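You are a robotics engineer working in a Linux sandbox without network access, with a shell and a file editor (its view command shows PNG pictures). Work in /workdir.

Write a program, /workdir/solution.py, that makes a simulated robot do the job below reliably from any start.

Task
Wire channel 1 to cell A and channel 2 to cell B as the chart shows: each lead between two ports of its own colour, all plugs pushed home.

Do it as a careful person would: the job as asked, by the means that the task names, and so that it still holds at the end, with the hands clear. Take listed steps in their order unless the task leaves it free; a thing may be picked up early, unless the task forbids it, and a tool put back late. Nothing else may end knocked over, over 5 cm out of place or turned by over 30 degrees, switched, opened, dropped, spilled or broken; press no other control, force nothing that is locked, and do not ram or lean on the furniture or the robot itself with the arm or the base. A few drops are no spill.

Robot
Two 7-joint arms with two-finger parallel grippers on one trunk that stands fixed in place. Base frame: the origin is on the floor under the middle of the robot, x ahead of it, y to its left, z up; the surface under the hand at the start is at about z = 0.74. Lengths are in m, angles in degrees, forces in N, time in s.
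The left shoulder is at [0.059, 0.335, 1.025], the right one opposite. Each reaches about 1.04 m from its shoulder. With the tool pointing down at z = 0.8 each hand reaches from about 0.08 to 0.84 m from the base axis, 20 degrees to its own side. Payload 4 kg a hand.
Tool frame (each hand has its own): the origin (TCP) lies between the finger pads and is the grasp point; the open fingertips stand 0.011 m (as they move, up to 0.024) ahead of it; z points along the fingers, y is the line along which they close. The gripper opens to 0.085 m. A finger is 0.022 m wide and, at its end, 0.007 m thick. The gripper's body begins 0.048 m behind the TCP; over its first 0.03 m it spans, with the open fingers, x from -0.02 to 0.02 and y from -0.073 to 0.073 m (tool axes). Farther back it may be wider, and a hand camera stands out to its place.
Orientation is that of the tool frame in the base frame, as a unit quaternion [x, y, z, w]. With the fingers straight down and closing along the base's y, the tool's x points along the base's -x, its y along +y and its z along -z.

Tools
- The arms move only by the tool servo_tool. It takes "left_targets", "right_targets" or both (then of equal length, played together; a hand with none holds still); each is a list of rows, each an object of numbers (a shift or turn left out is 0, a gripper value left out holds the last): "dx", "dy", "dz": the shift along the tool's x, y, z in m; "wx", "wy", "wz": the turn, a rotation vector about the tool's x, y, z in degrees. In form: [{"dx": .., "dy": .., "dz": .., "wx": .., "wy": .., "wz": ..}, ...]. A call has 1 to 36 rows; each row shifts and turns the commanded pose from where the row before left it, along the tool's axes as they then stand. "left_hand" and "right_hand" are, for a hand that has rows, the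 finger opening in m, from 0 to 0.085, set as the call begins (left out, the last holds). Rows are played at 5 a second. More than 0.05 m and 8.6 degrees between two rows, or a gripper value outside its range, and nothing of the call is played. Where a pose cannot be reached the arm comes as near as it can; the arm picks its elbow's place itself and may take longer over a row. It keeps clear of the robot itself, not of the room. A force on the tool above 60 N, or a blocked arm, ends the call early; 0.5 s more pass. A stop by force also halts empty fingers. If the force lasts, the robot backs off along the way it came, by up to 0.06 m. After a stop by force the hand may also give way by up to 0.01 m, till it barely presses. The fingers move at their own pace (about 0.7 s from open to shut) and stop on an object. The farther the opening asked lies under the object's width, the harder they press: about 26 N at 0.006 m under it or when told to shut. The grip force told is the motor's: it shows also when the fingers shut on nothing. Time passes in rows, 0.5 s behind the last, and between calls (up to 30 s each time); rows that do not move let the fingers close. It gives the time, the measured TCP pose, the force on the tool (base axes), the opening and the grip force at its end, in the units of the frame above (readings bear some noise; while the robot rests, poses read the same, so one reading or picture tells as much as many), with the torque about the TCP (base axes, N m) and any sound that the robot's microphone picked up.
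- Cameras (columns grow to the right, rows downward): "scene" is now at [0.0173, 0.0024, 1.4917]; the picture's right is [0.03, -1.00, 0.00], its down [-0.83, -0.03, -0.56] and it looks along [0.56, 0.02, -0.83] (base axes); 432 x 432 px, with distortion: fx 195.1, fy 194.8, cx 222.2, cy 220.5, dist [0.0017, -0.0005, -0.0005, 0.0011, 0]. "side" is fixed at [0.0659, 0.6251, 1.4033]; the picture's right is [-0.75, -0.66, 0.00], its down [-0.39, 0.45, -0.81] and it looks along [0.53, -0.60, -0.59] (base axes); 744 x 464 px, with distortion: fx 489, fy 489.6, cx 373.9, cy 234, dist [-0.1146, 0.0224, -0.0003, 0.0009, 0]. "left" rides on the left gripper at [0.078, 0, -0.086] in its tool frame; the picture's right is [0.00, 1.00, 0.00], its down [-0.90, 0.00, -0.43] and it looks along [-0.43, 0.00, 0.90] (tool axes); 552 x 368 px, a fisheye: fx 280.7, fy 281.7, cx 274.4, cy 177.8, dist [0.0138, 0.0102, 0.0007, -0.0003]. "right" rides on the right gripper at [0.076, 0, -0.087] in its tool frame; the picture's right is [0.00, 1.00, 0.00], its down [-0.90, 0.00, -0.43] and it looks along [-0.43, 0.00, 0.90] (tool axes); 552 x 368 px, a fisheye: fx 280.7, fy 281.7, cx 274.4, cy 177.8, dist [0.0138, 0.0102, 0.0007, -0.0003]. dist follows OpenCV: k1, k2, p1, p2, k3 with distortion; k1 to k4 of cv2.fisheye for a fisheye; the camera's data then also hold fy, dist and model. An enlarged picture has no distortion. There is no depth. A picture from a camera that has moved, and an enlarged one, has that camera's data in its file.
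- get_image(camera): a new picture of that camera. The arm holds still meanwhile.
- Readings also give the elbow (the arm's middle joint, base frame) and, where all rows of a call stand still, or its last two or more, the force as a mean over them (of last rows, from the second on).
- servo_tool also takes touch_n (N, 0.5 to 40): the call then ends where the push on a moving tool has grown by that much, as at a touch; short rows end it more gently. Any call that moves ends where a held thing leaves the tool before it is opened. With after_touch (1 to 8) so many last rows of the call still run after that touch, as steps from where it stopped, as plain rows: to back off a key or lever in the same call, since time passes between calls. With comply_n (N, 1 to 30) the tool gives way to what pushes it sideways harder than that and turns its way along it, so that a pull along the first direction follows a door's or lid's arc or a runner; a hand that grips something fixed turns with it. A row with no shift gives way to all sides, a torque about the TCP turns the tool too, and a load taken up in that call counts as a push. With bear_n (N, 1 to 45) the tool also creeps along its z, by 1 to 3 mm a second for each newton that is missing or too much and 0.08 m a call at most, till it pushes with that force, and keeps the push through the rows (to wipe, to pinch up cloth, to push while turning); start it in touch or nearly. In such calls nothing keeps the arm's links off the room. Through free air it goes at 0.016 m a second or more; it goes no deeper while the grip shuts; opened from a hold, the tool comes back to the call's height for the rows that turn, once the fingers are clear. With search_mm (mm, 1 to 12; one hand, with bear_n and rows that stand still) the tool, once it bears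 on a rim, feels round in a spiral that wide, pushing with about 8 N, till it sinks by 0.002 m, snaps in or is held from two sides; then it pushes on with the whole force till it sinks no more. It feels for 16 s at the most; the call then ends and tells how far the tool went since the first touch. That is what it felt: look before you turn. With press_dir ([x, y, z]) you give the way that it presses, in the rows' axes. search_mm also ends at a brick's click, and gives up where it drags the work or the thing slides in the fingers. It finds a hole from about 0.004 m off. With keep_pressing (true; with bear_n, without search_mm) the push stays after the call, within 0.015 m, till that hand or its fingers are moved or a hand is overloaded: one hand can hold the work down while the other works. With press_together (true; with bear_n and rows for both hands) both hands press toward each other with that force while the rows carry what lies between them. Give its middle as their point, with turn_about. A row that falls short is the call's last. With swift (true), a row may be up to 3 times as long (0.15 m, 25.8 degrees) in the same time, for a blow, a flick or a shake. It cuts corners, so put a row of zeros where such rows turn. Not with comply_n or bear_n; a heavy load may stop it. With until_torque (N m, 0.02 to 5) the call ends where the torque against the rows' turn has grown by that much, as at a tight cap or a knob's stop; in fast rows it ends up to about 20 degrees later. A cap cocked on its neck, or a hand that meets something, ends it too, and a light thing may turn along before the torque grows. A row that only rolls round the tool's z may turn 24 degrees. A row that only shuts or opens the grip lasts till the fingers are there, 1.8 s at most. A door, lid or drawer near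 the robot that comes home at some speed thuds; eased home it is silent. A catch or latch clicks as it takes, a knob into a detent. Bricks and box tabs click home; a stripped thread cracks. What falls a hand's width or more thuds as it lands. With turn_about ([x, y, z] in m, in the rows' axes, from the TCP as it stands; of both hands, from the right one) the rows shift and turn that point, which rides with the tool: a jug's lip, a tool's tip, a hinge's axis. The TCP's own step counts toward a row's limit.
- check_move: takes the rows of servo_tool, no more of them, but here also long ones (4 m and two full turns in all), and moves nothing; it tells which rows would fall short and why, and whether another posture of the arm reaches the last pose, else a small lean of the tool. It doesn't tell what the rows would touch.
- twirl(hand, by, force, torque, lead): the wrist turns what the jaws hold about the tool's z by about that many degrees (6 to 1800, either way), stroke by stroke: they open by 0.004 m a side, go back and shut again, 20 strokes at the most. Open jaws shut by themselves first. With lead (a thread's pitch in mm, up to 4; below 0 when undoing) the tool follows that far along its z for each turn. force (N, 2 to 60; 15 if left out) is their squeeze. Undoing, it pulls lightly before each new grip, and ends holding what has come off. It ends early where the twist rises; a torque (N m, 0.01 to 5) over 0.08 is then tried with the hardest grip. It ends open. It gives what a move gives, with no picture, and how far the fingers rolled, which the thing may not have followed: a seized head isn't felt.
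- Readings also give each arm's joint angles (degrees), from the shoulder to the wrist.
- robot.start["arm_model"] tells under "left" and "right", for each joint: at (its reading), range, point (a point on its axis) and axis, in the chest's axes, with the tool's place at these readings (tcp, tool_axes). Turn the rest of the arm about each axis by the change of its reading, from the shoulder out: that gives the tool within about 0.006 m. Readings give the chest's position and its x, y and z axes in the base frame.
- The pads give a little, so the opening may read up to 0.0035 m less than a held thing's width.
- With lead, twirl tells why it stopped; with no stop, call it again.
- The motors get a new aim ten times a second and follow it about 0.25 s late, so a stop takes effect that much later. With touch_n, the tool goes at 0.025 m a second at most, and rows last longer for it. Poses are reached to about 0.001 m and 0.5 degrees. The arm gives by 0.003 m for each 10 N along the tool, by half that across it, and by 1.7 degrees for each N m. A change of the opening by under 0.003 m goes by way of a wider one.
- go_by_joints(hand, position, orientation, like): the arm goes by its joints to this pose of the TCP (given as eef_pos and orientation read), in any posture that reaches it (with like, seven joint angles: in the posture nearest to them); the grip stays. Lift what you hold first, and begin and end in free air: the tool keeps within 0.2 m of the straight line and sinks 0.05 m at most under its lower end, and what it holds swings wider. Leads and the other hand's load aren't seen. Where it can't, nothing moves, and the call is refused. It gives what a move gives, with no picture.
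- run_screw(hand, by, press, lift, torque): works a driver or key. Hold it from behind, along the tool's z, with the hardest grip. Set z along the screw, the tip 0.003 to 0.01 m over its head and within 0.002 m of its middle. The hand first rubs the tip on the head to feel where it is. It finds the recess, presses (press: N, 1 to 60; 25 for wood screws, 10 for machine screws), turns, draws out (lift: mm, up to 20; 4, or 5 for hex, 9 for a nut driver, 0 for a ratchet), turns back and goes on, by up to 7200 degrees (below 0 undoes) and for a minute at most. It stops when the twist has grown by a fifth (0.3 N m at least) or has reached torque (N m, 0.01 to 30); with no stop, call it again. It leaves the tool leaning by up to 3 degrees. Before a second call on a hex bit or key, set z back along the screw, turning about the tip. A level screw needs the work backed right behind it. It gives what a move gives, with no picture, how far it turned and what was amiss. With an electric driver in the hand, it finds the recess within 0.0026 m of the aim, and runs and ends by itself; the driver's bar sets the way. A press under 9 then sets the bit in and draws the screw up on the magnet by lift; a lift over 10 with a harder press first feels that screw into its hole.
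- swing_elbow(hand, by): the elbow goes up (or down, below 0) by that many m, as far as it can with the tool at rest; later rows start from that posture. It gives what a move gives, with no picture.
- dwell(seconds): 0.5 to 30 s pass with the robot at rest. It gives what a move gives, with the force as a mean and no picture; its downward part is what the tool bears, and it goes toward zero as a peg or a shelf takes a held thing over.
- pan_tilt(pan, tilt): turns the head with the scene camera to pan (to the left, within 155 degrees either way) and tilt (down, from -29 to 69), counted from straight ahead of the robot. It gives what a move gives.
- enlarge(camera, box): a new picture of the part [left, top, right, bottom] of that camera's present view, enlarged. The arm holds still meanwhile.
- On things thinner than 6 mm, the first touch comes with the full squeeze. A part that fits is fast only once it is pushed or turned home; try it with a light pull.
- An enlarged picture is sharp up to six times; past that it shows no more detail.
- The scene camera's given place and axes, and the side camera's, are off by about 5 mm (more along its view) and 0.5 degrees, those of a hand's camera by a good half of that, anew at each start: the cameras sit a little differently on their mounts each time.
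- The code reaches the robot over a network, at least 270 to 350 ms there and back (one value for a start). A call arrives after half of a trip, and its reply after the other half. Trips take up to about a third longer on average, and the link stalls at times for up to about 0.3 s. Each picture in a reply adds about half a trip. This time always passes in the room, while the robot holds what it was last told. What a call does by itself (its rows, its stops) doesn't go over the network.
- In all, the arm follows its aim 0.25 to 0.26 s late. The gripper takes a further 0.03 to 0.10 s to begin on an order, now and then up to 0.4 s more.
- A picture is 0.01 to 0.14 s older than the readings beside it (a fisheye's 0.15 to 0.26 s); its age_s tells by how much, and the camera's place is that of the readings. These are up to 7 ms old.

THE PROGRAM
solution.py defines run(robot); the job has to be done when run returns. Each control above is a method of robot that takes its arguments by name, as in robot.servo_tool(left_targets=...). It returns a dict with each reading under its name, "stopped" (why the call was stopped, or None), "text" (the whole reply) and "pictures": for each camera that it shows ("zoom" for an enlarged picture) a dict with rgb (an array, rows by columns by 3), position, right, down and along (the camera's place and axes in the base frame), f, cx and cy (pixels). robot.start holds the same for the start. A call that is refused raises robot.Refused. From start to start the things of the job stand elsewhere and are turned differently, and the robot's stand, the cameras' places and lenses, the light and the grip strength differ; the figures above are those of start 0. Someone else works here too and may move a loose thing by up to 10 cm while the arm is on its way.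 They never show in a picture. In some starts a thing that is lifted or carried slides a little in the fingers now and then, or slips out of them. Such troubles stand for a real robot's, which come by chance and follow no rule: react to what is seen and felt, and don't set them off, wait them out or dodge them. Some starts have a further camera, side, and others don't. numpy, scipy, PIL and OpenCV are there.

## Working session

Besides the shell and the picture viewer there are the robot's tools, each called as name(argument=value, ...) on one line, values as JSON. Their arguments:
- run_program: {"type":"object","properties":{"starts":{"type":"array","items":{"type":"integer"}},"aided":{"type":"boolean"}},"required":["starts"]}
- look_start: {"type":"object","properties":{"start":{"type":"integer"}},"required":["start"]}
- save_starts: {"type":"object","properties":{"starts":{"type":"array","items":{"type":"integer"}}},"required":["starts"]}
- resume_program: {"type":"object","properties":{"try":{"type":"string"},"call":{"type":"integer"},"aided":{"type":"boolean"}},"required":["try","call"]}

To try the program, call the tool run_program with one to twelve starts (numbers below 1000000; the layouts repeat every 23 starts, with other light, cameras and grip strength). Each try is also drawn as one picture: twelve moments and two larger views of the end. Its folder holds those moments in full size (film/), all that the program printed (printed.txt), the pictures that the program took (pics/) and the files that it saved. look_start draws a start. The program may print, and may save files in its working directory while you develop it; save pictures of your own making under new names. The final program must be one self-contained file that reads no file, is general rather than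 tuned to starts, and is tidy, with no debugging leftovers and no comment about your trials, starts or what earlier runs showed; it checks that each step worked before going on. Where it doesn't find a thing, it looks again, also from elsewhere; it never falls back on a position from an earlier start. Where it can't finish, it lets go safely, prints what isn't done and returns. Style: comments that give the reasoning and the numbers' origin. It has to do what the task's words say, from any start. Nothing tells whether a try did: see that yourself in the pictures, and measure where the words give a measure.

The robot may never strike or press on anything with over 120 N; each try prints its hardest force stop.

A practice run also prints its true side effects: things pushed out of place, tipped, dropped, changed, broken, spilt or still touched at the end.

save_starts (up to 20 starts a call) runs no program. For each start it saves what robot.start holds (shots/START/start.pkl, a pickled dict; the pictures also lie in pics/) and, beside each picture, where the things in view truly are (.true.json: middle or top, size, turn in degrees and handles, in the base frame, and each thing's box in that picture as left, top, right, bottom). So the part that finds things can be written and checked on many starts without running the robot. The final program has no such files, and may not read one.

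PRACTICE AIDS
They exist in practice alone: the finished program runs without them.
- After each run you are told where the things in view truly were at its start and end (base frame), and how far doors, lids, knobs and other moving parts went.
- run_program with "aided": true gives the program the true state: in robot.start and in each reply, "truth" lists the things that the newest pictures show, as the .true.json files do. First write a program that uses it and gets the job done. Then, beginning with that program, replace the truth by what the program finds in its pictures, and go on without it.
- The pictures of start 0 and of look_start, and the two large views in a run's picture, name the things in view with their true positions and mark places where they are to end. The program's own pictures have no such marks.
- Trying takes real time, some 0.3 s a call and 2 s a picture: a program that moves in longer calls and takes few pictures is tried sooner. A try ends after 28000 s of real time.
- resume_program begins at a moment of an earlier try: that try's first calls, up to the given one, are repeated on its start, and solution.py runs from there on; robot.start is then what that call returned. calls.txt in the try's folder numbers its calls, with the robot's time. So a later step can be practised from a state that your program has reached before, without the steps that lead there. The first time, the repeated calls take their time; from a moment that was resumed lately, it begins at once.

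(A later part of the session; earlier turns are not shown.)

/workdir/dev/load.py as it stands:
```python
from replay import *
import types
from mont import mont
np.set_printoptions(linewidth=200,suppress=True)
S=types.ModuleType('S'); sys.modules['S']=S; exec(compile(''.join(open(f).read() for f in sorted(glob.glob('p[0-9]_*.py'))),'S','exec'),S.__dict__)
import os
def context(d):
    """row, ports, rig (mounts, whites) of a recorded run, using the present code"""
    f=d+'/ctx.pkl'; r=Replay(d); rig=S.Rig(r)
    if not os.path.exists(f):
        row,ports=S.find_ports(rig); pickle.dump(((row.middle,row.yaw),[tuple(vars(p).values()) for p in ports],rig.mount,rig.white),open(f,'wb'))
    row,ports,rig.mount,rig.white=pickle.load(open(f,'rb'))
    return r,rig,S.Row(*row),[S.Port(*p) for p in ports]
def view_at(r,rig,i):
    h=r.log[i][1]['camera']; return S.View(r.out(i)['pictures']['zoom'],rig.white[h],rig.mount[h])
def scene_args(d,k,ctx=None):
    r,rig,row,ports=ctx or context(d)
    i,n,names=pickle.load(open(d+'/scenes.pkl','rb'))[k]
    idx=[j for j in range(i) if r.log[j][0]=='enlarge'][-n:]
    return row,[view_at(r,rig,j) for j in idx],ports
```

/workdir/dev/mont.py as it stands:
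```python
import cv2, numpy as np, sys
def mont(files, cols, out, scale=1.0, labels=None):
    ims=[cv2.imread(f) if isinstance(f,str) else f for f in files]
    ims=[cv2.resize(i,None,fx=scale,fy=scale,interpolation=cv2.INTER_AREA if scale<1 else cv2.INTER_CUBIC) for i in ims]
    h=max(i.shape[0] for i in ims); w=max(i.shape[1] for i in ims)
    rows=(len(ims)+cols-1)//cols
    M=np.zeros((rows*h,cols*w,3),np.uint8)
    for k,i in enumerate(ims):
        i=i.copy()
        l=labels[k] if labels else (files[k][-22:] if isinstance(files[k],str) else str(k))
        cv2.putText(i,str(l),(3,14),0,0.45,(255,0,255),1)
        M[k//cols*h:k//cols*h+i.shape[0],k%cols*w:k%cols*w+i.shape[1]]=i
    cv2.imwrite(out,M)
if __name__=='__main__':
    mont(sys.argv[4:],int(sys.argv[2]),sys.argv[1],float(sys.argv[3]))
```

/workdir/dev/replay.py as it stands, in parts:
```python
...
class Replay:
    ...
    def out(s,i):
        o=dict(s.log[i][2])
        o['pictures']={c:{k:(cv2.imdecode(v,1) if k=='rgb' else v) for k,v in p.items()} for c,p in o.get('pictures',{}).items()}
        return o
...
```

View /workdir/dev/m.png

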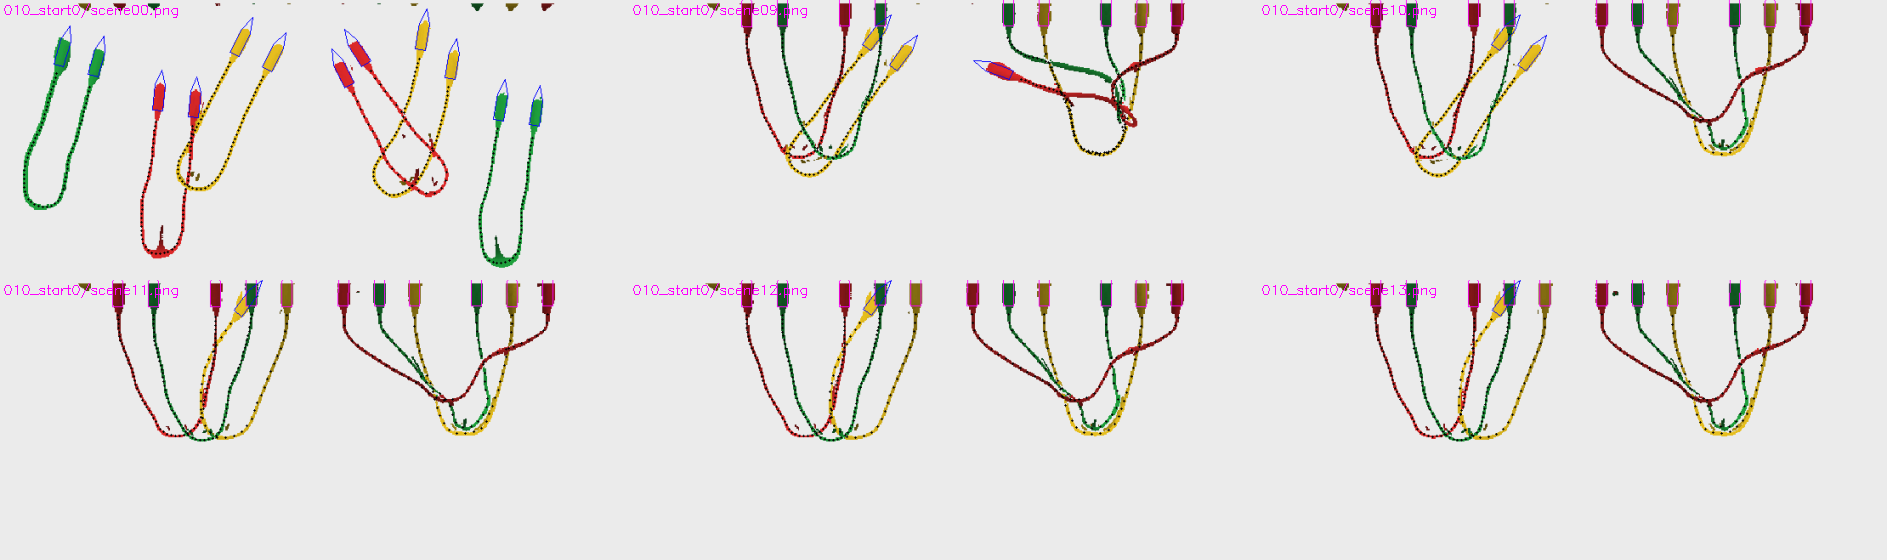

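```bash
cd /workdir/dev; for s in 7 8; do echo "== $s"; grep -v '^  \(hover\|grip\|ref\|carried\|held\)' ../runs/010_start$s/notes.txt | cut -c1-170 | sed 's/ port of//; s/channel /ch/' | tail -n 42 | grep -v '^S.*12 paired 12'; done; python3 mont.py m.png 3 0.85 ../runs/010_start7/scene{00,04,10,11,13,16}.png ../runs/010_start8/scene{00,09,10,11,13,16}.png
```

```text
== 7
  in [17.1  0.1 -0.3] [0.0065, 0.0003, 0.0023] None [-1.2 -0.3 -0.3] 194.8
  ! held like this the plug cannot be pushed home
yellow cell B right from 0.097 -0.152 0.746 16 0 cost 1.4 1.4 tilt 18 open 0.026 entry [ 0.  0. -2.] final [ 0.  0. -2.] back 0.0
  in [18.1  0.3  0.6] [0.0112, 0.0001, 0.001] snap [-0.5 -0.1 -0.7] 243.3
yellow ch2 right from 0.099 -0.108 0.745 50 4 cost 0.0 3.0 tilt 14 open 0.026 entry [ -4. -21.   9.] final [-3.  0. -1.] back 0.03
  in [19.7  0.  -4.8] [0.0187, 0.0007, 0.0008] snap [-0.6  0.6  0.5] 292.5
yellow cell A left from 0.079 0.075 0.746 -8 0 cost 3.4 3.4 tilt 18 open 0.026 entry [ -3. -28.  12.] final [-3.  0. -2.] back 0.03
  in [18.6 -0.1  0.5] [0.0112, -0.0004, 0.001] snap [0.  0.4 0.1] 337.8
yellow ch1 left from 0.093 0.047 0.746 -48 0 cost -3.0 0.6 tilt 28 open 0.026 entry [-3.  0.  0.] final [-3.  0.  0.] back 0.0
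  in [18.1  0.2  1. ] [0.0149, -0.0003, 0.001] snap [0.1 0.4 0.7] 381.3
red cell B right from 0.041 -0.066 0.746 9 0 cost 4.7 4.5 tilt 28 open 0.026 entry [-8. 20. 14.] final [-8.  0.  0.] back 0.041
  in [18.   0.4  0.1] [0.0072, 0.0021, 0.0024] snap [-0.9  0.4  0.2] 439.6
red ch2 left from 0.061 -0.048 0.746 55 0 cost 9.5 6.4 tilt 18 open 0.02 entry [-13.  -0.   1.] final [-13.  -0.   1.] back 0.0
  in [17.8  0.8 -3.1] [0.0173, -0.0004, 0.0005] snap [-1.2  0.  -1.8] 487.9
red cell A left from 0.095 0.134 0.746 2 0 cost 18.2 12.2 tilt 10 open 0.026 entry [46. -0. -3.] final [ 0.  0. -3.] back 0.0
  ! the fingers did not close on the plug alone
red ch1 left from 0.051 0.124 0.749 2 13 cost 11.8 0.0 tilt 5 open 0.026 entry [-3.  0. -2.] final [-3.  0. -2.] back 0.0
  in [17.5  0.2  0.8] [0.0154, -0.0001, 0.0013] snap [-0.7  0.   0.3] 563.8
red cell A left from 0.019 0.15 0.746 -12 0 cost 22.8 20.4 tilt 28 open 0.02 entry [-13.  -0.   3.] final [-13.  -0.   3.] back 0.0
  in [17.7  0.4 -2.4] [0.0074, -0.0007, -0.0003] snap [-0.1 -1.1 -1.2] 605.9
green cell B right from 0.038 -0.28 0.746 -46 8 cost 50.0 43.9 tilt 20 open 0.02 entry [-15. -37.  14.] final [-13.   0.   3.] back 0.049
  ! the fingers met something on the way in
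green cell B right from 0.032 -0.276 0.745 -53 5 cost 91.3 77.5 tilt 23 open 0.02 entry [ -4. -36.  16.] final [-3.  0.  3.] back 0.048
  ! the fingers met something on the way in
green cell B right from 0.029 -0.275 0.745 -53 7 cost 124.3 87.3 tilt 21 open 0.02 entry [ -9. -35.  18.] final [-8.  0.  3.] back 0.05
  ! the fingers met something on the way in
green cell B right from 0.026 -0.273 0.746 -52 0 cost 99.0 102.0 tilt 18 open 0.02 entry [-13.  12.  12.] final [-13.  -0.   1.] back 0.048
  ! the fingers met something on the way down
seated [np.float64(1.6), np.float64(1.2), np.float64(0.8), np.float64(0.9), np.float64(0.5), np.float64(2.0), np.float64(-0.0), np.float64(-0.3), np.float64(0.5), np.floa
== 8
yellow cell B right from 0.067 -0.161 0.746 3 0 cost 1.5 1.5 tilt 18 open 0.02 entry [ 0.  0. -2.] final [ 0.  0. -2.] back 0.0
  in [18.4 -0.1  0.6] [0.0107, 0.0001, 0.0008] snap [-1.8 -0.2 -0.1] 243.0
yellow ch2 right from 0.032 -0.111 0.746 6 0 cost -1.3 0.8 tilt 28 open 0.026 entry [-3. -0.  0.] final [-3. -0.  0.] back 0.0
  in [14.4  0.2  1.1] [0.0127, -0.0008, 0.004] None [-1.4 -0.1 -1.4] 282.3
  in [17.9  0.5 -0.2] [0.0056, 0.0, 0.0011] snap [-0.6 -0.5  0.4] 299.0
red cell B right from 0.116 -0.067 0.746 5 0 cost 0.0 0.0 tilt 18 open 0.026 entry [-3.  0. -2.] final [-3.  0. -2.] back 0.0
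  in [18.8  0.1 -0.4] [0.007, 0.0018, 0.0006] snap [-0.8  0.5 -1.8] 350.9
red ch2 left from 0.115 -0.034 0.746 58 0 cost -3.0 0.0 tilt 18 open 0.026 entry [-3. -0. -2.] final [-3. -0. -2.] back 0.0
  in [13.5  0.3  0.9] [0.0132, -0.0003, 0.0051] None [-3.5  1.7 -0.6] 398.1
  in [18.5  0.2 -0.4] [0.0057, 0.0, 0.0008] snap [-0.8  0.7  0.3] 416.7
red ch1 left from 0.049 0.183 0.746 2 0 cost 4.5 0.0 tilt 18 open 0.026 entry [-3. -0. -2.] final [-3. -0. -2.] back 0.0
  in [18.1  0.  -0.7] [0.0069, -0.0006, 0.0014] snap [-0.8 -0.9  0.1] 455.9
red cell A left from 0.039 0.228 0.746 11 0 cost 8.4 0.0 tilt 18 open 0.026 entry [-3.  0. -2.] final [-3.  0. -2.] back 0.0
  in [17.8 -0.1 -0.2] [0.0073, 0.0, 0.0009] snap [-1.8 -0.4 -0.4] 497.4
green ch1 left from 0.159 0.163 0.746 11 0 cost 12.4 7.7 tilt 28 open 0.02 entry [-41.   0.   0.] final [-13.  -0.   0.] back 0.025
  ! the fingers did not close on the plug alone
green ch1 left from 0.142 0.164 0.746 9 0 cost 7.8 6.2 tilt 18 open 0.02 entry [-48.   0.  -2.] final [-3.  0. -2.] back 0.03
  ! the fingers did not close on the plug alone
green ch1 left from 0.117 0.159 0.746 3 0 cost 6.0 4.9 tilt 18 open 0.026 entry [27. -0. -2.] final [-3.  0. -2.] back 0.0
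  ! another lead is between the fingers
green ch1 left from 0.121 0.159 0.746 14 0 cost 8.0 4.5 tilt 18 open 0.026 entry [27. -0. -2.] final [-3.  0. -2.] back 0.0
  ! another lead is between the fingers
green ch1 left from 0.123 0.159 0.747 17 3 cost 5.8 3.6 tilt 15 open 0.026 entry [-4. 12. 12.] final [-3.  0. -2.] back 0.0
  in [16.8 -0.1 -0. ] [0.0118, -0.0005, 0.0019] snap [-1.3  0.2  0.6] 687.4
green cell A left from 0.104 0.179 0.75 45 33 cost 8.0 5.2 tilt 15 open 0.026 entry [-48.   0.  -2.] final [-3.  0. -2.] back 0.025
  ! another lead is between the fingers
green cell A left from 0.102 0.183 0.746 48 11 cost 11.6 8.8 tilt 17 open 0.02 entry [-58.  -0.   0.] final [-13.  -0.   0.] back 0.03
  ! the fingers did not close on the plug alone
seated [np.float64(6.9), np.float64(0.4), np.float64(0.2), np.float64(0.1), np.float64(0.3), np.float64(0.4), np.float64(0.7), np.float64(-0.0), np.float64(1.0), np.float
```

View /workdir/dev/m.png

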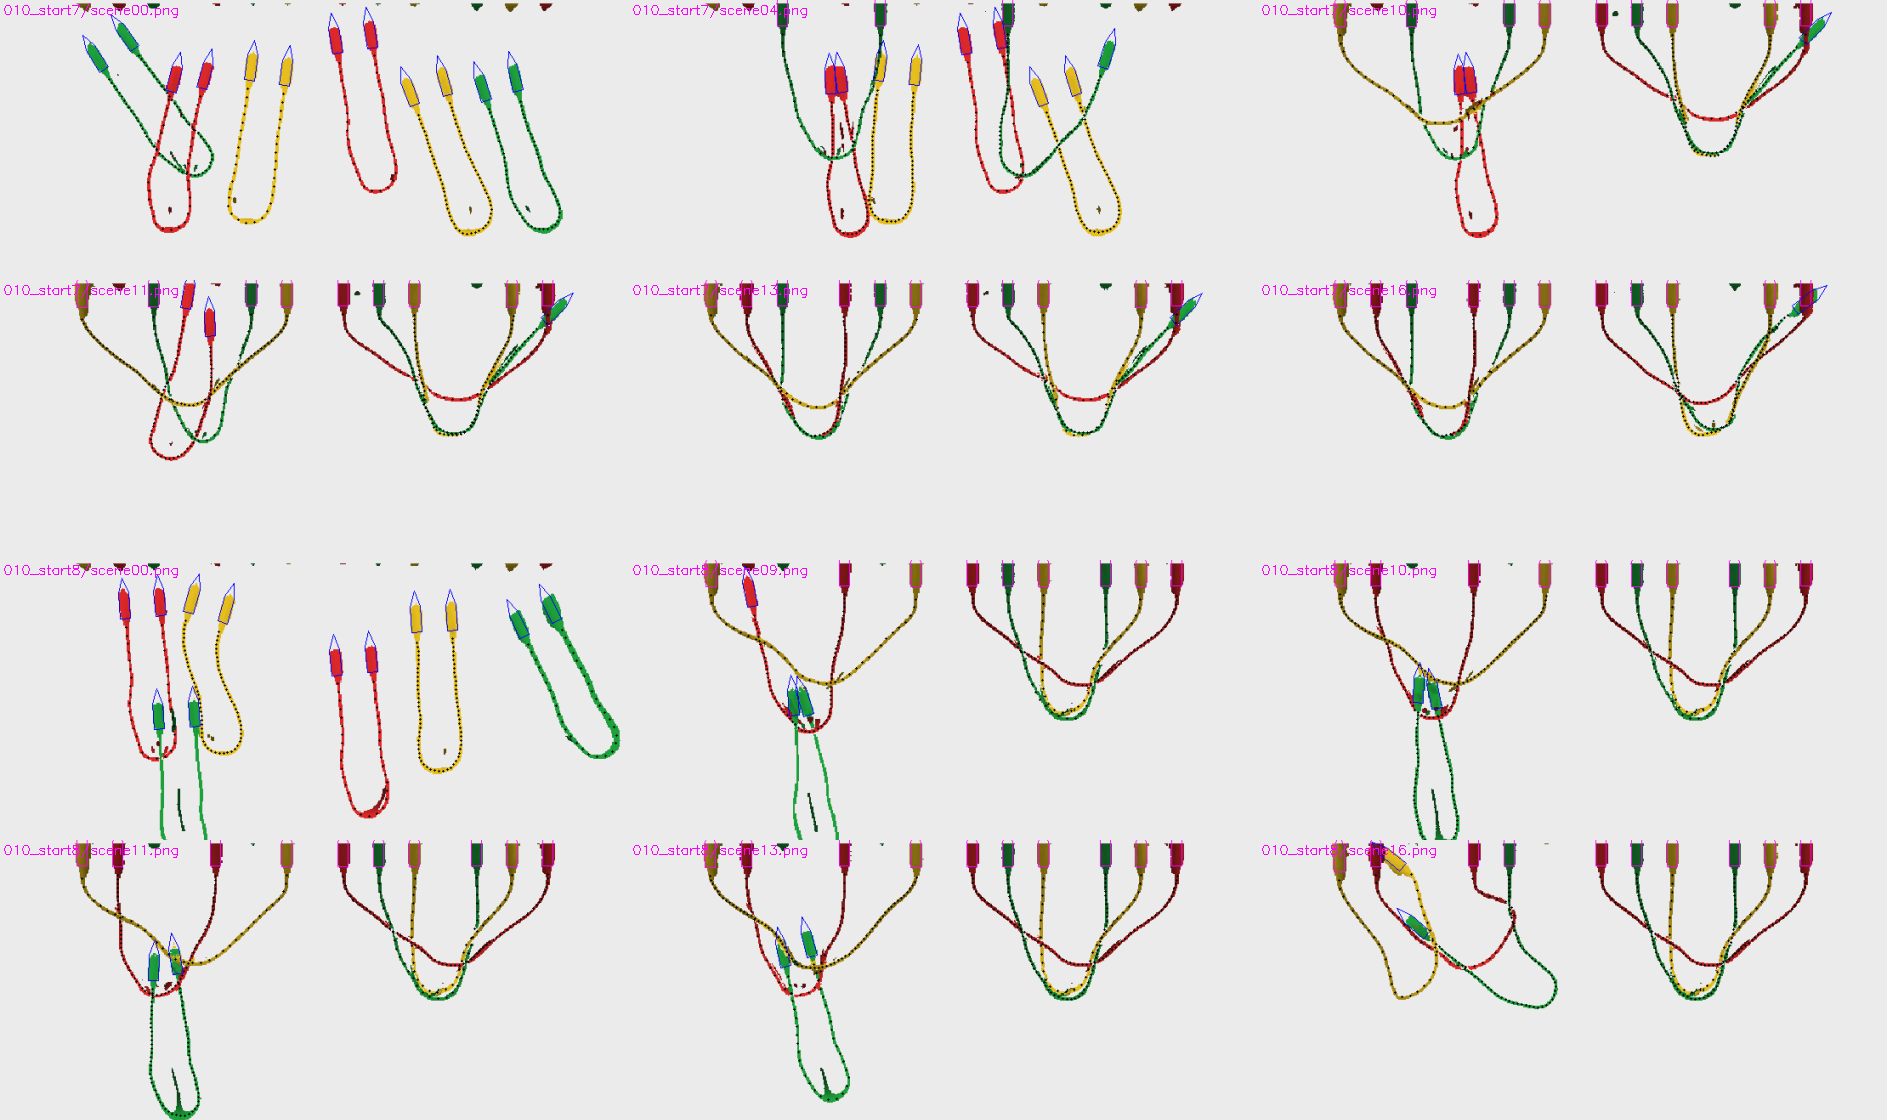

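```bash
cd /workdir/dev; python3 mont.py m.png 3 0.85 ../runs/010_start17/scene{00,10,13}.png ../runs/010_start18/scene{00,07,10}.png ../runs/010_start20/scene{00,10,14}.png ../runs/010_start12/scene{00,07,14}.png; grep -h -B6 'held like this' ../runs/010_start*/notes.txt | grep -v 'carried\|grip\|hover' | cut -c1-150; cat ../runs/010_start0/printed.txt | tail -5; ls ../runs/010_start0
```

```text
  ref [ 0.9  1.1 -0. ] 0.12 own 0.79 others 0.0
  held [-0.   0.5 -0. ] pitch -2.1 4.7 0.22
  in [15.5 -0.4 -0.1] [0.0042, 0.0018, 0.0009] None [-5.9 -6.3 -2.1] 458.0
  held [-0.2  1.  -0.2] pitch 3.7 4.7 0.28
  ! held like this the plug cannot be pushed home
--
  ref [0.8 0.7 0. ] 0.16 own 0.74 others 0.0
  held [0.2 0.5 0.3] pitch -0.2 4.6 0.2
  in [15.9 -0.5 -0.3] [0.0043, 0.0006, 0.0001] None [-7.6 -5.3  6.4] 523.7
  held [-0.1  1.2 -0.1] pitch 3.9 4.6 0.18
  ! held like this the plug cannot be pushed home
--
  ref [ 1.2  0.7 -0. ] 0.16 own 0.75 others 0.0
  held [0.2 0.8 0.3] pitch -1.2 5.0 0.16
  in [14.2 -0.4  1.3] [0.0058, -0.0002, 0.0007] None [-1.2 -0.8 -1.6] 581.2
  held [-0.3  0.8 -0.4] pitch 5.7 5.0 0.27
  ! held like this the plug cannot be pushed home
--
  ref [ 1.1  0.8 -0. ] 0.09 own 0.84 others 0.0
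  held [0.2 0.3 0.3] pitch -1.7 5.1 0.16
  in [15.2 -0.6  0.7] [0.0031, 0.0009, 0.0005] None [-11.5   4.1  -5. ] 652.7
  held [0.2 0.9 0.4] pitch -3.9 5.1 0.21
  ! held like this the plug cannot be pushed home
--
yellow port of channel 2 right from 0.116 -0.156 0.749 52 14 cost 13.3 4.0 tilt 4 open 0.026 entry [-3. 18. 13.] final [-0.  1. -3.] back 0.03
  ref [-4.6 -0.5 -0. ] 0.06 own 0.93 others 0.0
  held [-0.  -0.5 -0. ] pitch 1.7 -1.9 0.09
  ! held like this the plug cannot be pushed home
--
  ref [ 0.3  0.9 -0. ] 0.12 own 0.81 others 0.01
  held [-0.1  1.3 -0.1] pitch -1.7 5.2 0.21
  in [16.8 -1.  -1.3] [0.0053, 0.0015, -0.0003] None [-7.9 -0.5  2.3] 225.8
  held [0.1 0.9 0.1] pitch 2.7 5.2 0.27
  ! held like this the plug cannot be pushed home
--
  ref [ 1.1  0.3 -0. ] 0.1 own 0.83 others 0.0
  held [-0.  -0.1 -0. ] pitch -1.1 4.4 0.34
  in [17.1  0.1 -0.3] [0.0065, 0.0003, 0.0023] None [-1.2 -0.3 -0.3] 194.8
  held [ 0.  -0.3  0. ] pitch 5.5 4.4 0.33
  ! held like this the plug cannot be pushed home
seated [(0.1), (0.1), (0.3), (-0.9), (-0.0), (0.2), (0.3), (0.4), (-0.4), (0.6), (-0.4)] 17 scenes 6 setbacks
calls.txt
film
film.png
log.pkl
notes.txt
pics
printed.txt
scene00.png
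scene01.png
scene02.png
scene03.png
scene04.png
scene05.png
scene06.png
scene07.png
scene08.png
scene09.png
scene10.png
scene11.png
scene12.png
scene13.png
scene14.png
scene15.png
scene16.png
scenes.pkl
solution.py
```

View /workdir/dev/m.png

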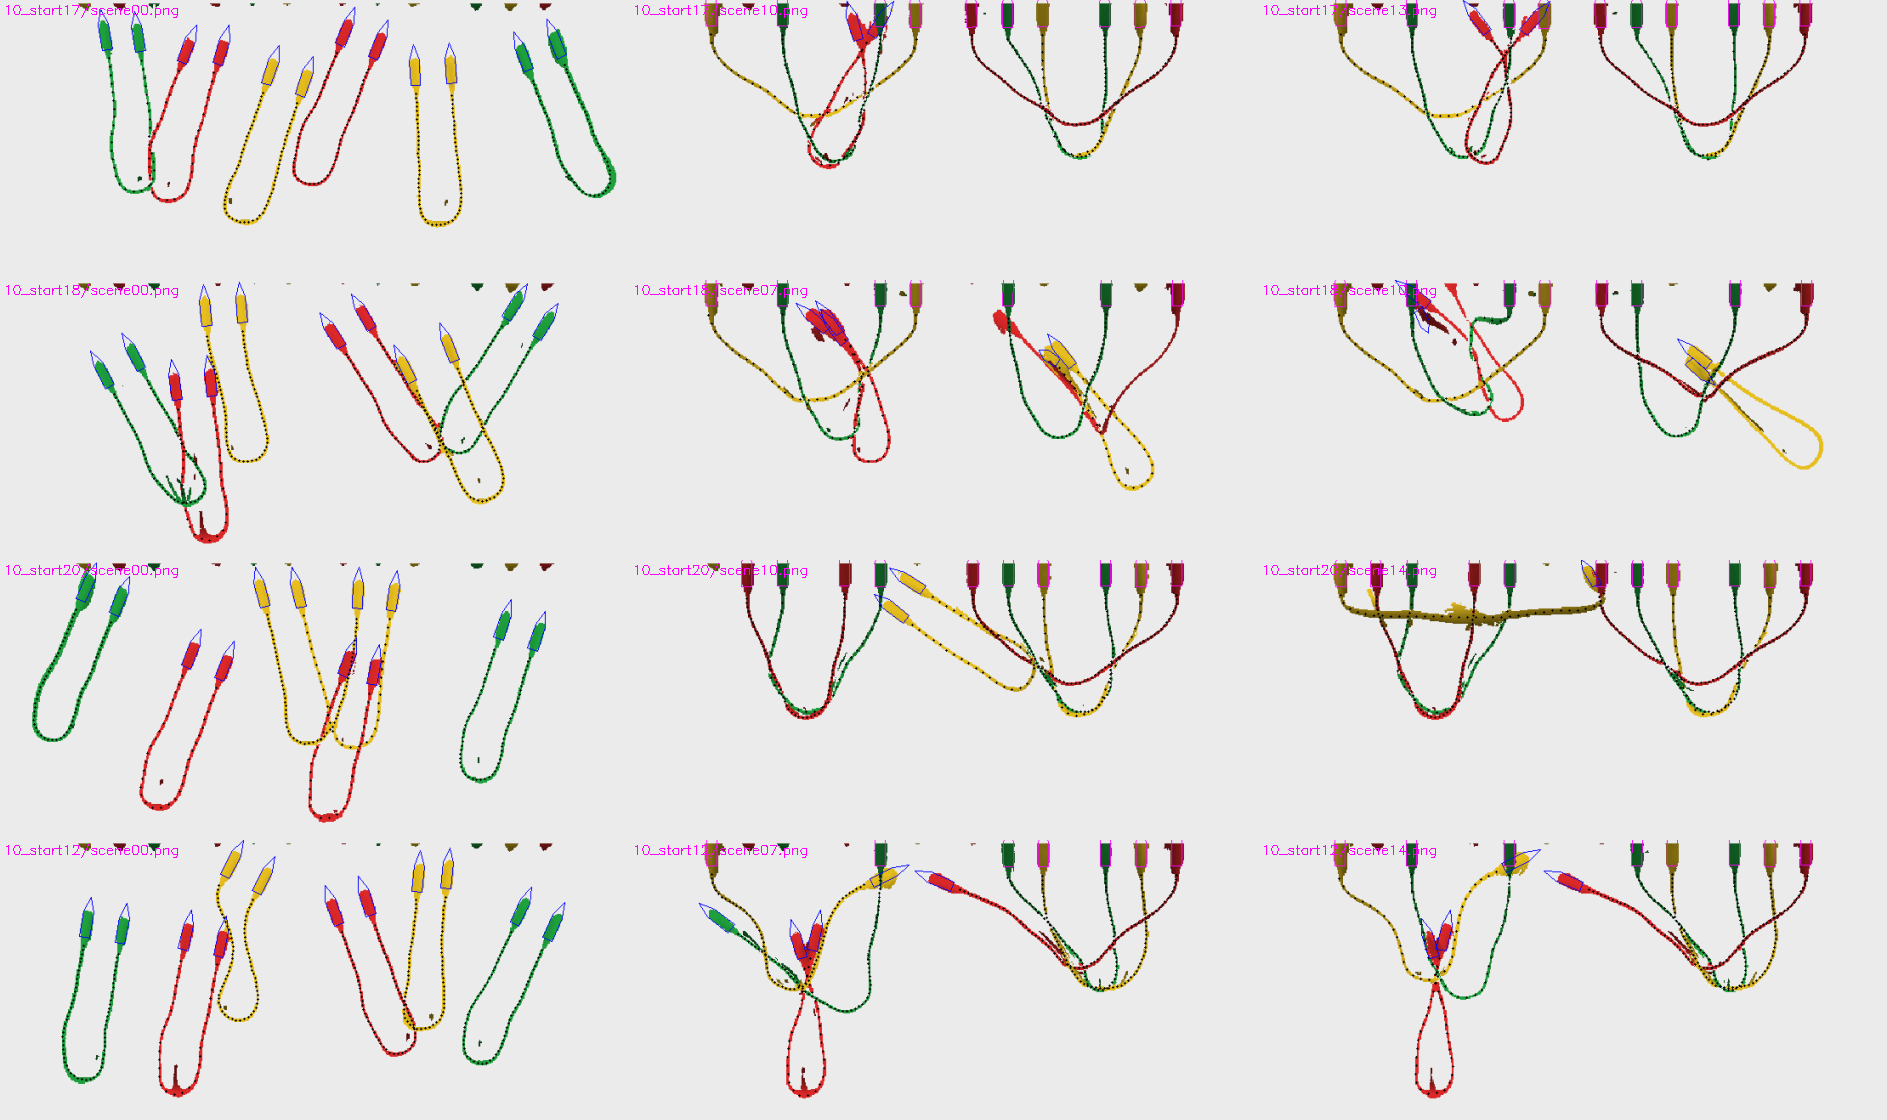

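```bash
cd /workdir/dev; cat replay.py; cat > t12.py <<'EOF'
from load import *
for s in (0,7,8,17,18,20,3,12):
    d='../runs/010_start%d'%s; r=Replay(d)
    for i,(n,kw,o,t) in enumerate(r.log):
        if n=='servo_tool' and 'search_mm' in kw and 'snap' not in str(o.get('heard')):
            print(s,i,round(o['t']-r.log[i-1][2]['t'],1),o['stopped'],'|',[l for l in o['text'].split('\n') if not l.startswith(('left_','right_','chest','head','t:','truth'))][:4])
        elif n=='servo_tool' and o['stopped'] and 'touch_n' not in kw and 'search_mm' not in kw:
            print('STOP',s,i,o['stopped'],o['t'],[k for k in kw])
EOF
python3 t12.py | cut -c1-420
```

```text
import pickle,cv2,numpy as np,glob,time,sys
class End(Exception): pass
class Replay:
    Refused=RuntimeError
    def __init__(s,d):
        s.start,s.log=pickle.load(open(d+'/log.pkl','rb')); s.i=0
    def out(s,i):
        o=dict(s.log[i][2])
        o['pictures']={c:{k:(cv2.imdecode(v,1) if k=='rgb' else v) for k,v in p.items()} for c,p in o.get('pictures',{}).items()}
        return o
    def __getattr__(s,name):
        def call(**kw):
            if s.i>=len(s.log) or s.log[s.i][0]!=name: raise End(f'{s.i} {name}')
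            s.i+=1; return s.out(s.i-1)
        return call
    def truth(s,i0,i1):
        T={}
        for l in s.log[i0:i1]:
            for t in l[2].get('truth') or []:
                if 'plug' in t['name']: T[tuple(t['centre'])]=t
        return list(T.values())
BGR={'red':(40,40,220),'green':(60,160,30),'yellow':(30,190,230)}
def draw(S,sc,k=1.5):
    im=np.full(sc.maps['red'].shape+(3,),235,np.uint8)
    H=np.zeros(im.shape[:2])
    for c in sc.maps:
        m=(sc.maps[c]>0)&(sc.heights[c]>=H); H[m]=sc.heights[c][m]
        im[m]=np.clip(np.array(BGR[c])*(1-np.clip((sc.heights[c][m,None]-0.745)/0.09,0,0.6)),0,255)
    im=cv2.resize(im,None,fx=k,fy=k,interpolation=cv2.INTER_NEAREST)
    px=lambda p:((sc.cell(p)[...,::-1]+0.5)*k).astype(np.int32)
    for p in sc.plugs:
        q=p.place+np.array([[.015,.006,0],[.031,0,0],[.015,-.006,0],[-.015,-.006,0],[-.015,.006,0]])@p.axes.T
        cv2.polylines(im,[px(q)],True,(255,0,0) if p.port is None else (255,0,255),1)
        if p.cable is not None:
            for u in px(p.cable[::2]): cv2.circle(im,tuple(map(int,u)),1,(0,0,0),-1)
    return im
0 188 6.9 stopped in row 2 (left hand): it sank and bears again, or is held from two sides; the commanded pose is now the measured one | ["left joints allow a turn about the tool's z of: [60.0, -360.0]", 'the left tool went since the first touch: [0.0118, -0.0026, 0.0042]', 'stopped in row 2 (left hand): it sank and bears again, or is held from two sides; the commanded pose is now the measured one']
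0 298 7.1 stopped in row 2 (left hand): it sank and bears again, or is held from two sides; the commanded pose is now the measured one | ["left joints allow a turn about the tool's z of: [80.0, -360.0]", 'the left tool went since the first touch: [0.0126, -0.0024, 0.0043]', 'stopped in row 2 (left hand): it sank and bears again, or is held from two sides; the commanded pose is now the measured one']
7 109 7.7 stopped in row 2 (right hand): it sank and bears again, or is held from two sides; the commanded pose is now the measured one | ["right joints allow a turn about the tool's z of: [190.0, -190.0]", 'the right tool went since the first touch: [0.0065, 0.0003, 0.0023]', 'stopped in row 2 (right hand): it sank and bears again, or is held from two sides; the commanded pose is now the measured one']
8 61 3.9 stopped in row 2 (right hand): it sank and bears again, or is held from two sides; the commanded pose is now the measured one | ["right joints allow a turn about the tool's z of: [200.0, -180.0]", 'the right tool went since the first touch: [0.0105, 0.0007, 0.0014]', 'stopped in row 2 (right hand): it sank and bears again, or is held from two sides; the commanded pose is now the measured one']
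8 156 6.4 stopped in row 2 (right hand): it sank and bears again, or is held from two sides; the commanded pose is now the measured one | ["right joints allow a turn about the tool's z of: [200.0, -190.0]", 'the right tool went since the first touch: [0.0127, -0.0008, 0.004]', 'stopped in row 2 (right hand): it sank and bears again, or is held from two sides; the commanded pose is now the measured one']
8 210 6.9 stopped in row 2 (left hand): it sank and bears again, or is held from two sides; the commanded pose is now the measured one | ["left joints allow a turn about the tool's z of: [50.0, -330.0]", 'the left tool went since the first touch: [0.0132, -0.0003, 0.0051]', 'stopped in row 2 (left hand): it sank and bears again, or is held from two sides; the commanded pose is now the measured one']
STOP 8 316 stopped in row 8 (left hand): the force on the tool passed its limit at 61 N (the readings are from after the stop); the commanded pose is now the measured one 603.5 ['left_targets']
STOP 8 336 stopped in row 2 (left hand): the force on the tool passed its limit at 62 N (the readings are from after the stop); the commanded pose is now the measured one 637.1 ['left_targets', 'right_targets', 'left_hand', 'right_hand']
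17 134 16.1 stopped in row 2 (right hand): it sank and bears again, or is held from two sides; the commanded pose is now the measured one | ["right joints allow a turn about the tool's z of: [40.0, -300.0]", 'the right tool went since the first touch: [0.0106, -0.002, 0.0067]', 'stopped in row 2 (right hand): it sank and bears again, or is held from two sides; the commanded pose is now the measured one']
18 68 6.1 stopped in row 2 (right hand): it sank and bears again, or is held from two sides; the commanded pose is now the measured one | ["right joints allow a turn about the tool's z of: [340.0, -50.0]", 'the right tool went since the first touch: [0.0122, 0.0009, 0.0042]', 'stopped in row 2 (right hand): it sank and bears again, or is held from two sides; the commanded pose is now the measured one']
18 95 6.0 stopped in row 2 (right hand): it sank and bears again, or is held from two sides; the commanded pose is now the measured one | ["right joints allow a turn about the tool's z of: [360.0, -50.0]", 'the right tool went since the first touch: [0.0129, 0.0013, 0.0039]', 'stopped in row 2 (right hand): it sank and bears again, or is held from two sides; the commanded pose is now the measured one']
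18 125 6.8 stopped in row 2 (left hand): it sank and bears again, or is held from two sides; the commanded pose is now the measured one | ["left joints allow a turn about the tool's z of: [230.0, -150.0]", 'the left tool went since the first touch: [0.0136, 0.0009, 0.0042]', 'stopped in row 2 (left hand): it sank and bears again, or is held from two sides; the commanded pose is now the measured one']
18 180 3.6 stopped in row 2 (left hand): it sank and bears again, or is held from two sides; the commanded pose is now the measured one | ["left joints allow a turn about the tool's z of: [220.0, -160.0]", 'the left tool went since the first touch: [0.0109, -0.0001, 0.0011]', 'stopped in row 2 (left hand): it sank and bears again, or is held from two sides; the commanded pose is now the measured one']
3 120 19.2 None | ["left joints allow a turn about the tool's z of: [60.0, -360.0]", 'the left tool went since the first touch: [0.0053, 0.0015, -0.0003]']
3 227 7.4 stopped in row 2 (right hand): it sank and bears again, or is held from two sides; the commanded pose is now the measured one | ["right joints allow a turn about the tool's z of: [360.0, -70.0]", 'the right tool went since the first touch: [0.0061, 0.0009, 0.0025]', 'stopped in row 2 (right hand): it sank and bears again, or is held from two sides; the commanded pose is now the measured one']
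3 360 17.9 None | ["right joints allow a turn about the tool's z of: [360.0, -90.0]", 'the right tool went since the first touch: [0.0036, -0.0023, -0.0033]']
3 367 19.5 None | ["right joints allow a turn about the tool's z of: [360.0, -90.0]", 'the right tool went since the first touch: [0.0066, 0.0027, 0.0012]']
12 69 6.2 stopped in row 2 (right hand): it sank and bears again, or is held from two sides; the commanded pose is now the measured one | ["right joints allow a turn about the tool's z of: [360.0, -60.0]", 'the right tool went since the first touch: [0.013, -0.0015, 0.0047]', 'stopped in row 2 (right hand): it sank and bears again, or is held from two sides; the commanded pose is now the measured one']
12 98 3.8 stopped in row 2 (right hand): it sank and bears again, or is held from two sides; the commanded pose is now the measured one | ["right joints allow a turn about the tool's z of: [360.0, -60.0]", 'the right tool went since the first touch: [0.0127, -0.0004, 0.0021]', 'stopped in row 2 (right hand): it sank and bears again, or is held from two sides; the commanded pose is now the measured one']
12 230 18.9 None | ["left joints allow a turn about the tool's z of: [50.0, -360.0]", 'the left tool went since the first touch: [0.0042, 0.0018, 0.0009]']
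12 256 19.2 None | ["left joints allow a turn about the tool's z of: [60.0, -360.0]", 'the left tool went since the first touch: [0.0043, 0.0006, 0.0001]']
12 284 4.2 stopped in row 2 (left hand): it sank and bears again, or is held from two sides; the commanded pose is now the measured one | ["left joints allow a turn about the tool's z of: [60.0, -360.0]", 'the left tool went since the first touch: [0.0058, -0.0002, 0.0007]', 'stopped in row 2 (left hand): it sank and bears again, or is held from two sides; the commanded pose is now the measured one']
12 314 19.3 None | ["left joints allow a turn about the tool's z of: [70.0, -360.0]", 'the left tool went since the first touch: [0.0031, 0.0009, 0.0005]']
```

View /workdir/start0/pics/000_side.png

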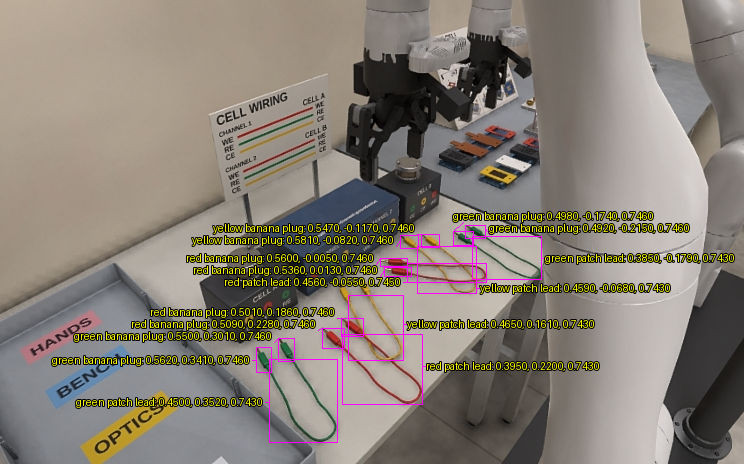

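```bash
cd /workdir/dev; cat > t13.py <<'EOF'
from load import *
from scipy.spatial.transform import Rotation as R
ims=[]
for a in sys.argv[1:]:
    d,ks=a.split(':'); d='../runs/'+d; r,rig,row,ports=context(d)
    for k in map(int,ks.split(',')):
        h=[x for x in ('left','right') if x+'_targets' in r.log[k][1]][0]
        for i in range(k-5,k+3):
            n,kw,o,_=r.log[i]
            p=np.array(o[h+'_eef_pos']); A=R.from_quat(o[h+'_orientation']).as_matrix(); tips=p+0.024*A[:,2]
            port=min(ports,key=lambda q:np.linalg.norm(q.place-tips))
            T=[t for t in (o.get('truth') or []) if 'plug' in t['name'] and np.linalg.norm(np.array(t['centre'])-tips)<0.015]
            print(a,i,n,[x for x in kw if 'targ' not in x],'tips',((tips-port.place)*1000).round(1),'tilt',round(np.degrees(np.arccos(-A[2,2])),1),o[h+'_wrist_force'],o[h+'_gripper_width'],[(((np.array(t['centre'])-port.place)*1000).round(1),t.get('tilt')) for t in T][:1])
            if n=='enlarge': ims.append(cv2.resize(r.out(i)['pictures']['zoom']['rgb'][...,::-1].copy(),(300,300)))
mont(ims,6,'m.png',1)
EOF
python3 t13.py 010_start12:230,314 010_start3:120 | cut -c1-220; grep -n 'ch.* 2 left\|cell B right' ../runs/010_start12/notes.txt | cut -c1-200 | tail -5
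```

```text
010_start12:230,314 225 servo_tool ['left_hand'] tips [-96.  -14.  -40.7] tilt 18.0 [0.9, 0.8, 0.3] 0.012 [(array([-91.5,  -8.4, -39. ]), 90)]
19:green port of cell B right from 0.099 -0.272 0.746 -61 0 cost -2.3 0.0 tilt 18 open 0.026 entry [-3. -0. -2.] final [-3. -0. -2.] back 0.0
28:yellow port of cell B right from 0.042 -0.155 0.746 -6 0 cost 0.0 0.0 tilt 18 open 0.026 entry [-3.  0. -2.] final [-3.  0. -2.] back 0.0
44:red port of cell B right from 0.058 -0.056 0.746 37 0 cost 3.5 3.5 tilt 18 open 0.026 entry [-8. 12. 12.] final [-8. -0. -2.] back 0.0Traceback (most recent call last):
  File "/workdir/dev/t13.py", line 10, in <module>
    p=np.array(o[h+'_eef_pos']); A=R.from_quat(o[h+'_orientation']).as_matrix(); tips=p+0.024*A[:,2]
               ~^^^^^^^^^^^^^^
KeyError: 'left_eef_pos'
```

View /workdir/dev/m.png

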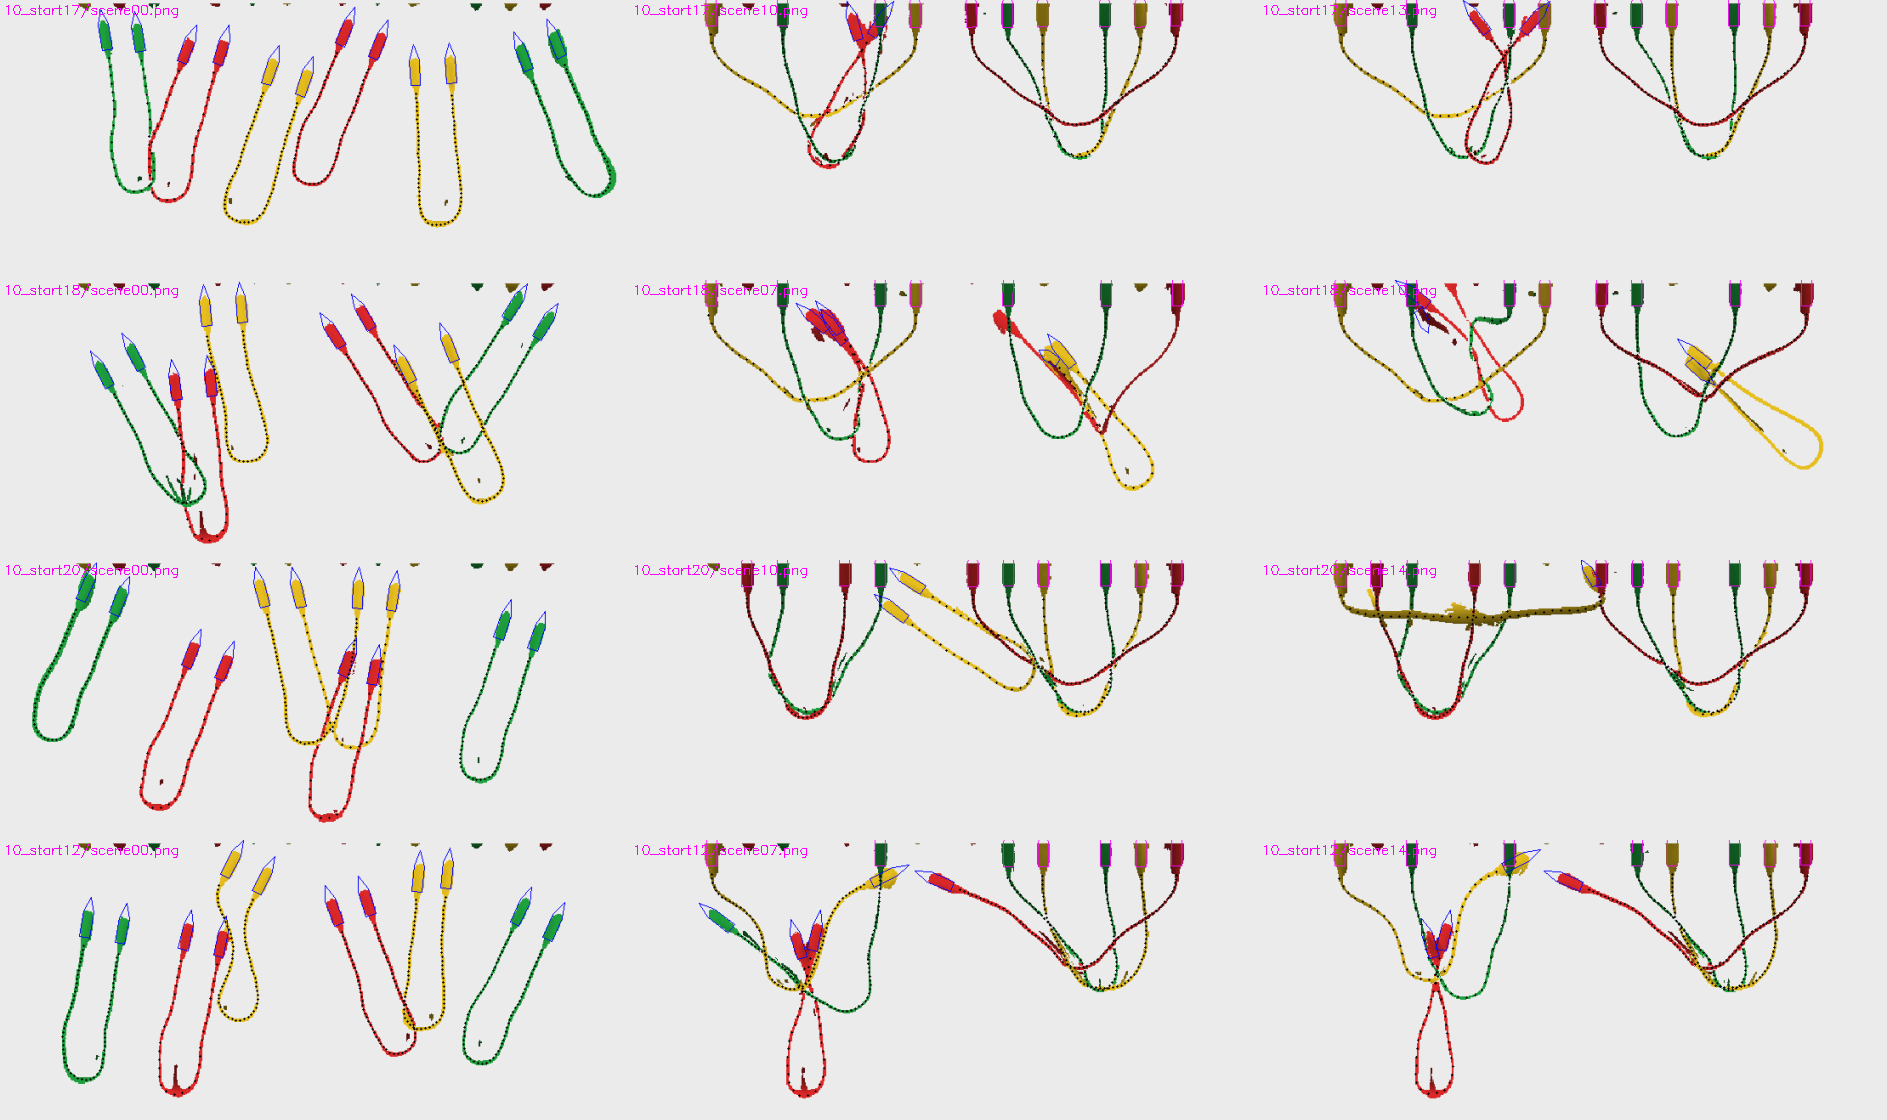

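```bash
cd /workdir/dev; sed -i "s/^            p=np.array(o\[h/            if n=='enlarge': ims.append(cv2.resize(r.out(i)['pictures']['zoom']['rgb'][...,::-1].copy(),(300,300))); continue\n&/; /^            if n=='enlarge': ims.append(cv2.resize(r.out(i)\['pictures'\]\['zoom'\]\['rgb'\]\[...,::-1\].copy(),(300,300)))$/d" t13.py; python3 t13.py 010_start12:230,314 010_start3:120 | cut -c1-220; sed -n '60,68p' ../runs/010_start12/notes.txt | cut -c1-200
```

```text
010_start12:230,314 225 servo_tool ['left_hand'] tips [-96.  -14.  -40.7] tilt 18.0 [0.9, 0.8, 0.3] 0.012 [(array([-91.5,  -8.4, -39. ]), 90)]
010_start12:230,314 227 servo_tool [] tips [-61.2  -0.2  -0.3] tilt 18.2 [0.1, -0.7, 0.1] 0.012 [(array([-54.4,  -0.4,   2. ]), 90)]
010_start12:230,314 229 servo_tool [] tips [-42.1   0.3  -1.5] tilt 16.0 [0.2, 0.2, -0.5] 0.012 [(array([-35.4,   0.6,   0. ]), 88)]
010_start12:230,314 230 servo_tool ['bear_n', 'search_mm', 'press_dir'] tips [-21.4  -0.    0. ] tilt 14.1 [-5.9, -6.3, -2.1] 0.012 [(array([-14.4,  -0.4,   2. ]), 86)]
010_start12:230,314 231 servo_tool [] tips [-45.4   5.6  -5.2] tilt 16.4 [-0.2, -0.1, -0.9] 0.012 [(array([-38.4,   5.6,  -3. ]), 89)]
010_start12:230,314 310 servo_tool [] tips [-37.5   0.9   2.5] tilt 26.2 [-0.3, 0.1, 0.6] 0.0122 [(array([-34.4,   0.6,   0. ]), 87)]
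010_start12:230,314 311 servo_tool [] tips [-37.4  -0.5   2.6] tilt 26.2 [1.0, 0.5, -0.2] 0.0122 [(array([-34.4,  -0.4,   0. ]), 87)]
010_start12:230,314 312 servo_tool [] tips [-38.6  -0.4   2.7] tilt 26.2 [-0.1, 0.9, -0.5] 0.0122 [(array([-35.4,  -0.4,   0. ]), 87)]
010_start12:230,314 313 servo_tool [] tips [-38.6  -0.3   2.7] tilt 26.3 [0.7, -0.6, 0.6] 0.0122 [(array([-35.4,  -0.4,   0. ]), 87)]
010_start12:230,314 314 servo_tool ['bear_n', 'search_mm', 'press_dir'] tips [-17.7  -0.5   4.2] tilt 25.0 [-11.5, 4.1, -5.0] 0.0122 [(array([-15.4,  -0.4,   2. ]), 86)]
010_start12:230,314 315 servo_tool [] tips [-38.  -4.   4.] tilt 28.1 [0.3, -0.5, -0.5] 0.0122 [(array([-35.4,  -3.4,   2. ]), 89)]
010_start3:120 116 servo_tool [] tips [-41.3   1.3  -1.7] tilt 16.2 [0.3, 0.4, 0.2] 0.012 [(array([-34.4,   1.3,   0. ]), 88)]
010_start3:120 117 servo_tool [] tips [-41.5  -0.6  -1.4] tilt 16.2 [-0.2, -0.5, -0.5] 0.012 [(array([-34.4,  -0.7,   0. ]), 88)]
010_start3:120 118 servo_tool [] tips [-42.7   0.7  -2.9] tilt 16.2 [0.3, 0.0, -0.1] 0.012 [(array([-36.4,   0.3,  -1. ]), 88)]
010_start3:120 119 servo_tool [] tips [-41.9  -0.3  -1.9] tilt 16.2 [0.6, -0.5, -0.3] 0.012 [(array([-35.4,  -0.7,   0. ]), 88)]
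010_start3:120 120 servo_tool ['bear_n', 'search_mm', 'press_dir'] tips [-20.   -0.9  -1.4] tilt 13.6 [-7.9, -0.5, 2.3] 0.012 [(array([-13.4,  -0.7,   1. ]), 88)]
010_start3:120 121 servo_tool [] tips [-45.8  -0.   -9.2] tilt 16.4 [0.3, -0.3, -0.2] 0.012 [(array([-39.4,   0.3,  -7. ]), 91)]
green port of cell A left from 0.094 0.262 0.746 52 0 cost 6.6 0.2 tilt 18 open 0.026 entry [-3. -0. -2.] final [-3. -0. -2.] back 0.0
  hover [0.6 0.1 0. ] 0.4 0.06
  grip short -0.3 width 0.012 [0.9 0.8 0.3]
  ref [ 0.9  1.1 -0. ] 0.12 own 0.79 others 0.0
  carried [ 0.1 -0.7  0.1] 0.012 None
  held [-0.   0.5 -0. ] pitch -2.1 4.7 0.22
  in [15.5 -0.4 -0.1] [0.0042, 0.0018, 0.0009] None [-5.9 -6.3 -2.1] 458.0
  held [-0.2  1.  -0.2] pitch 3.7 4.7 0.28
  ! held like this the plug cannot be pushed home
```

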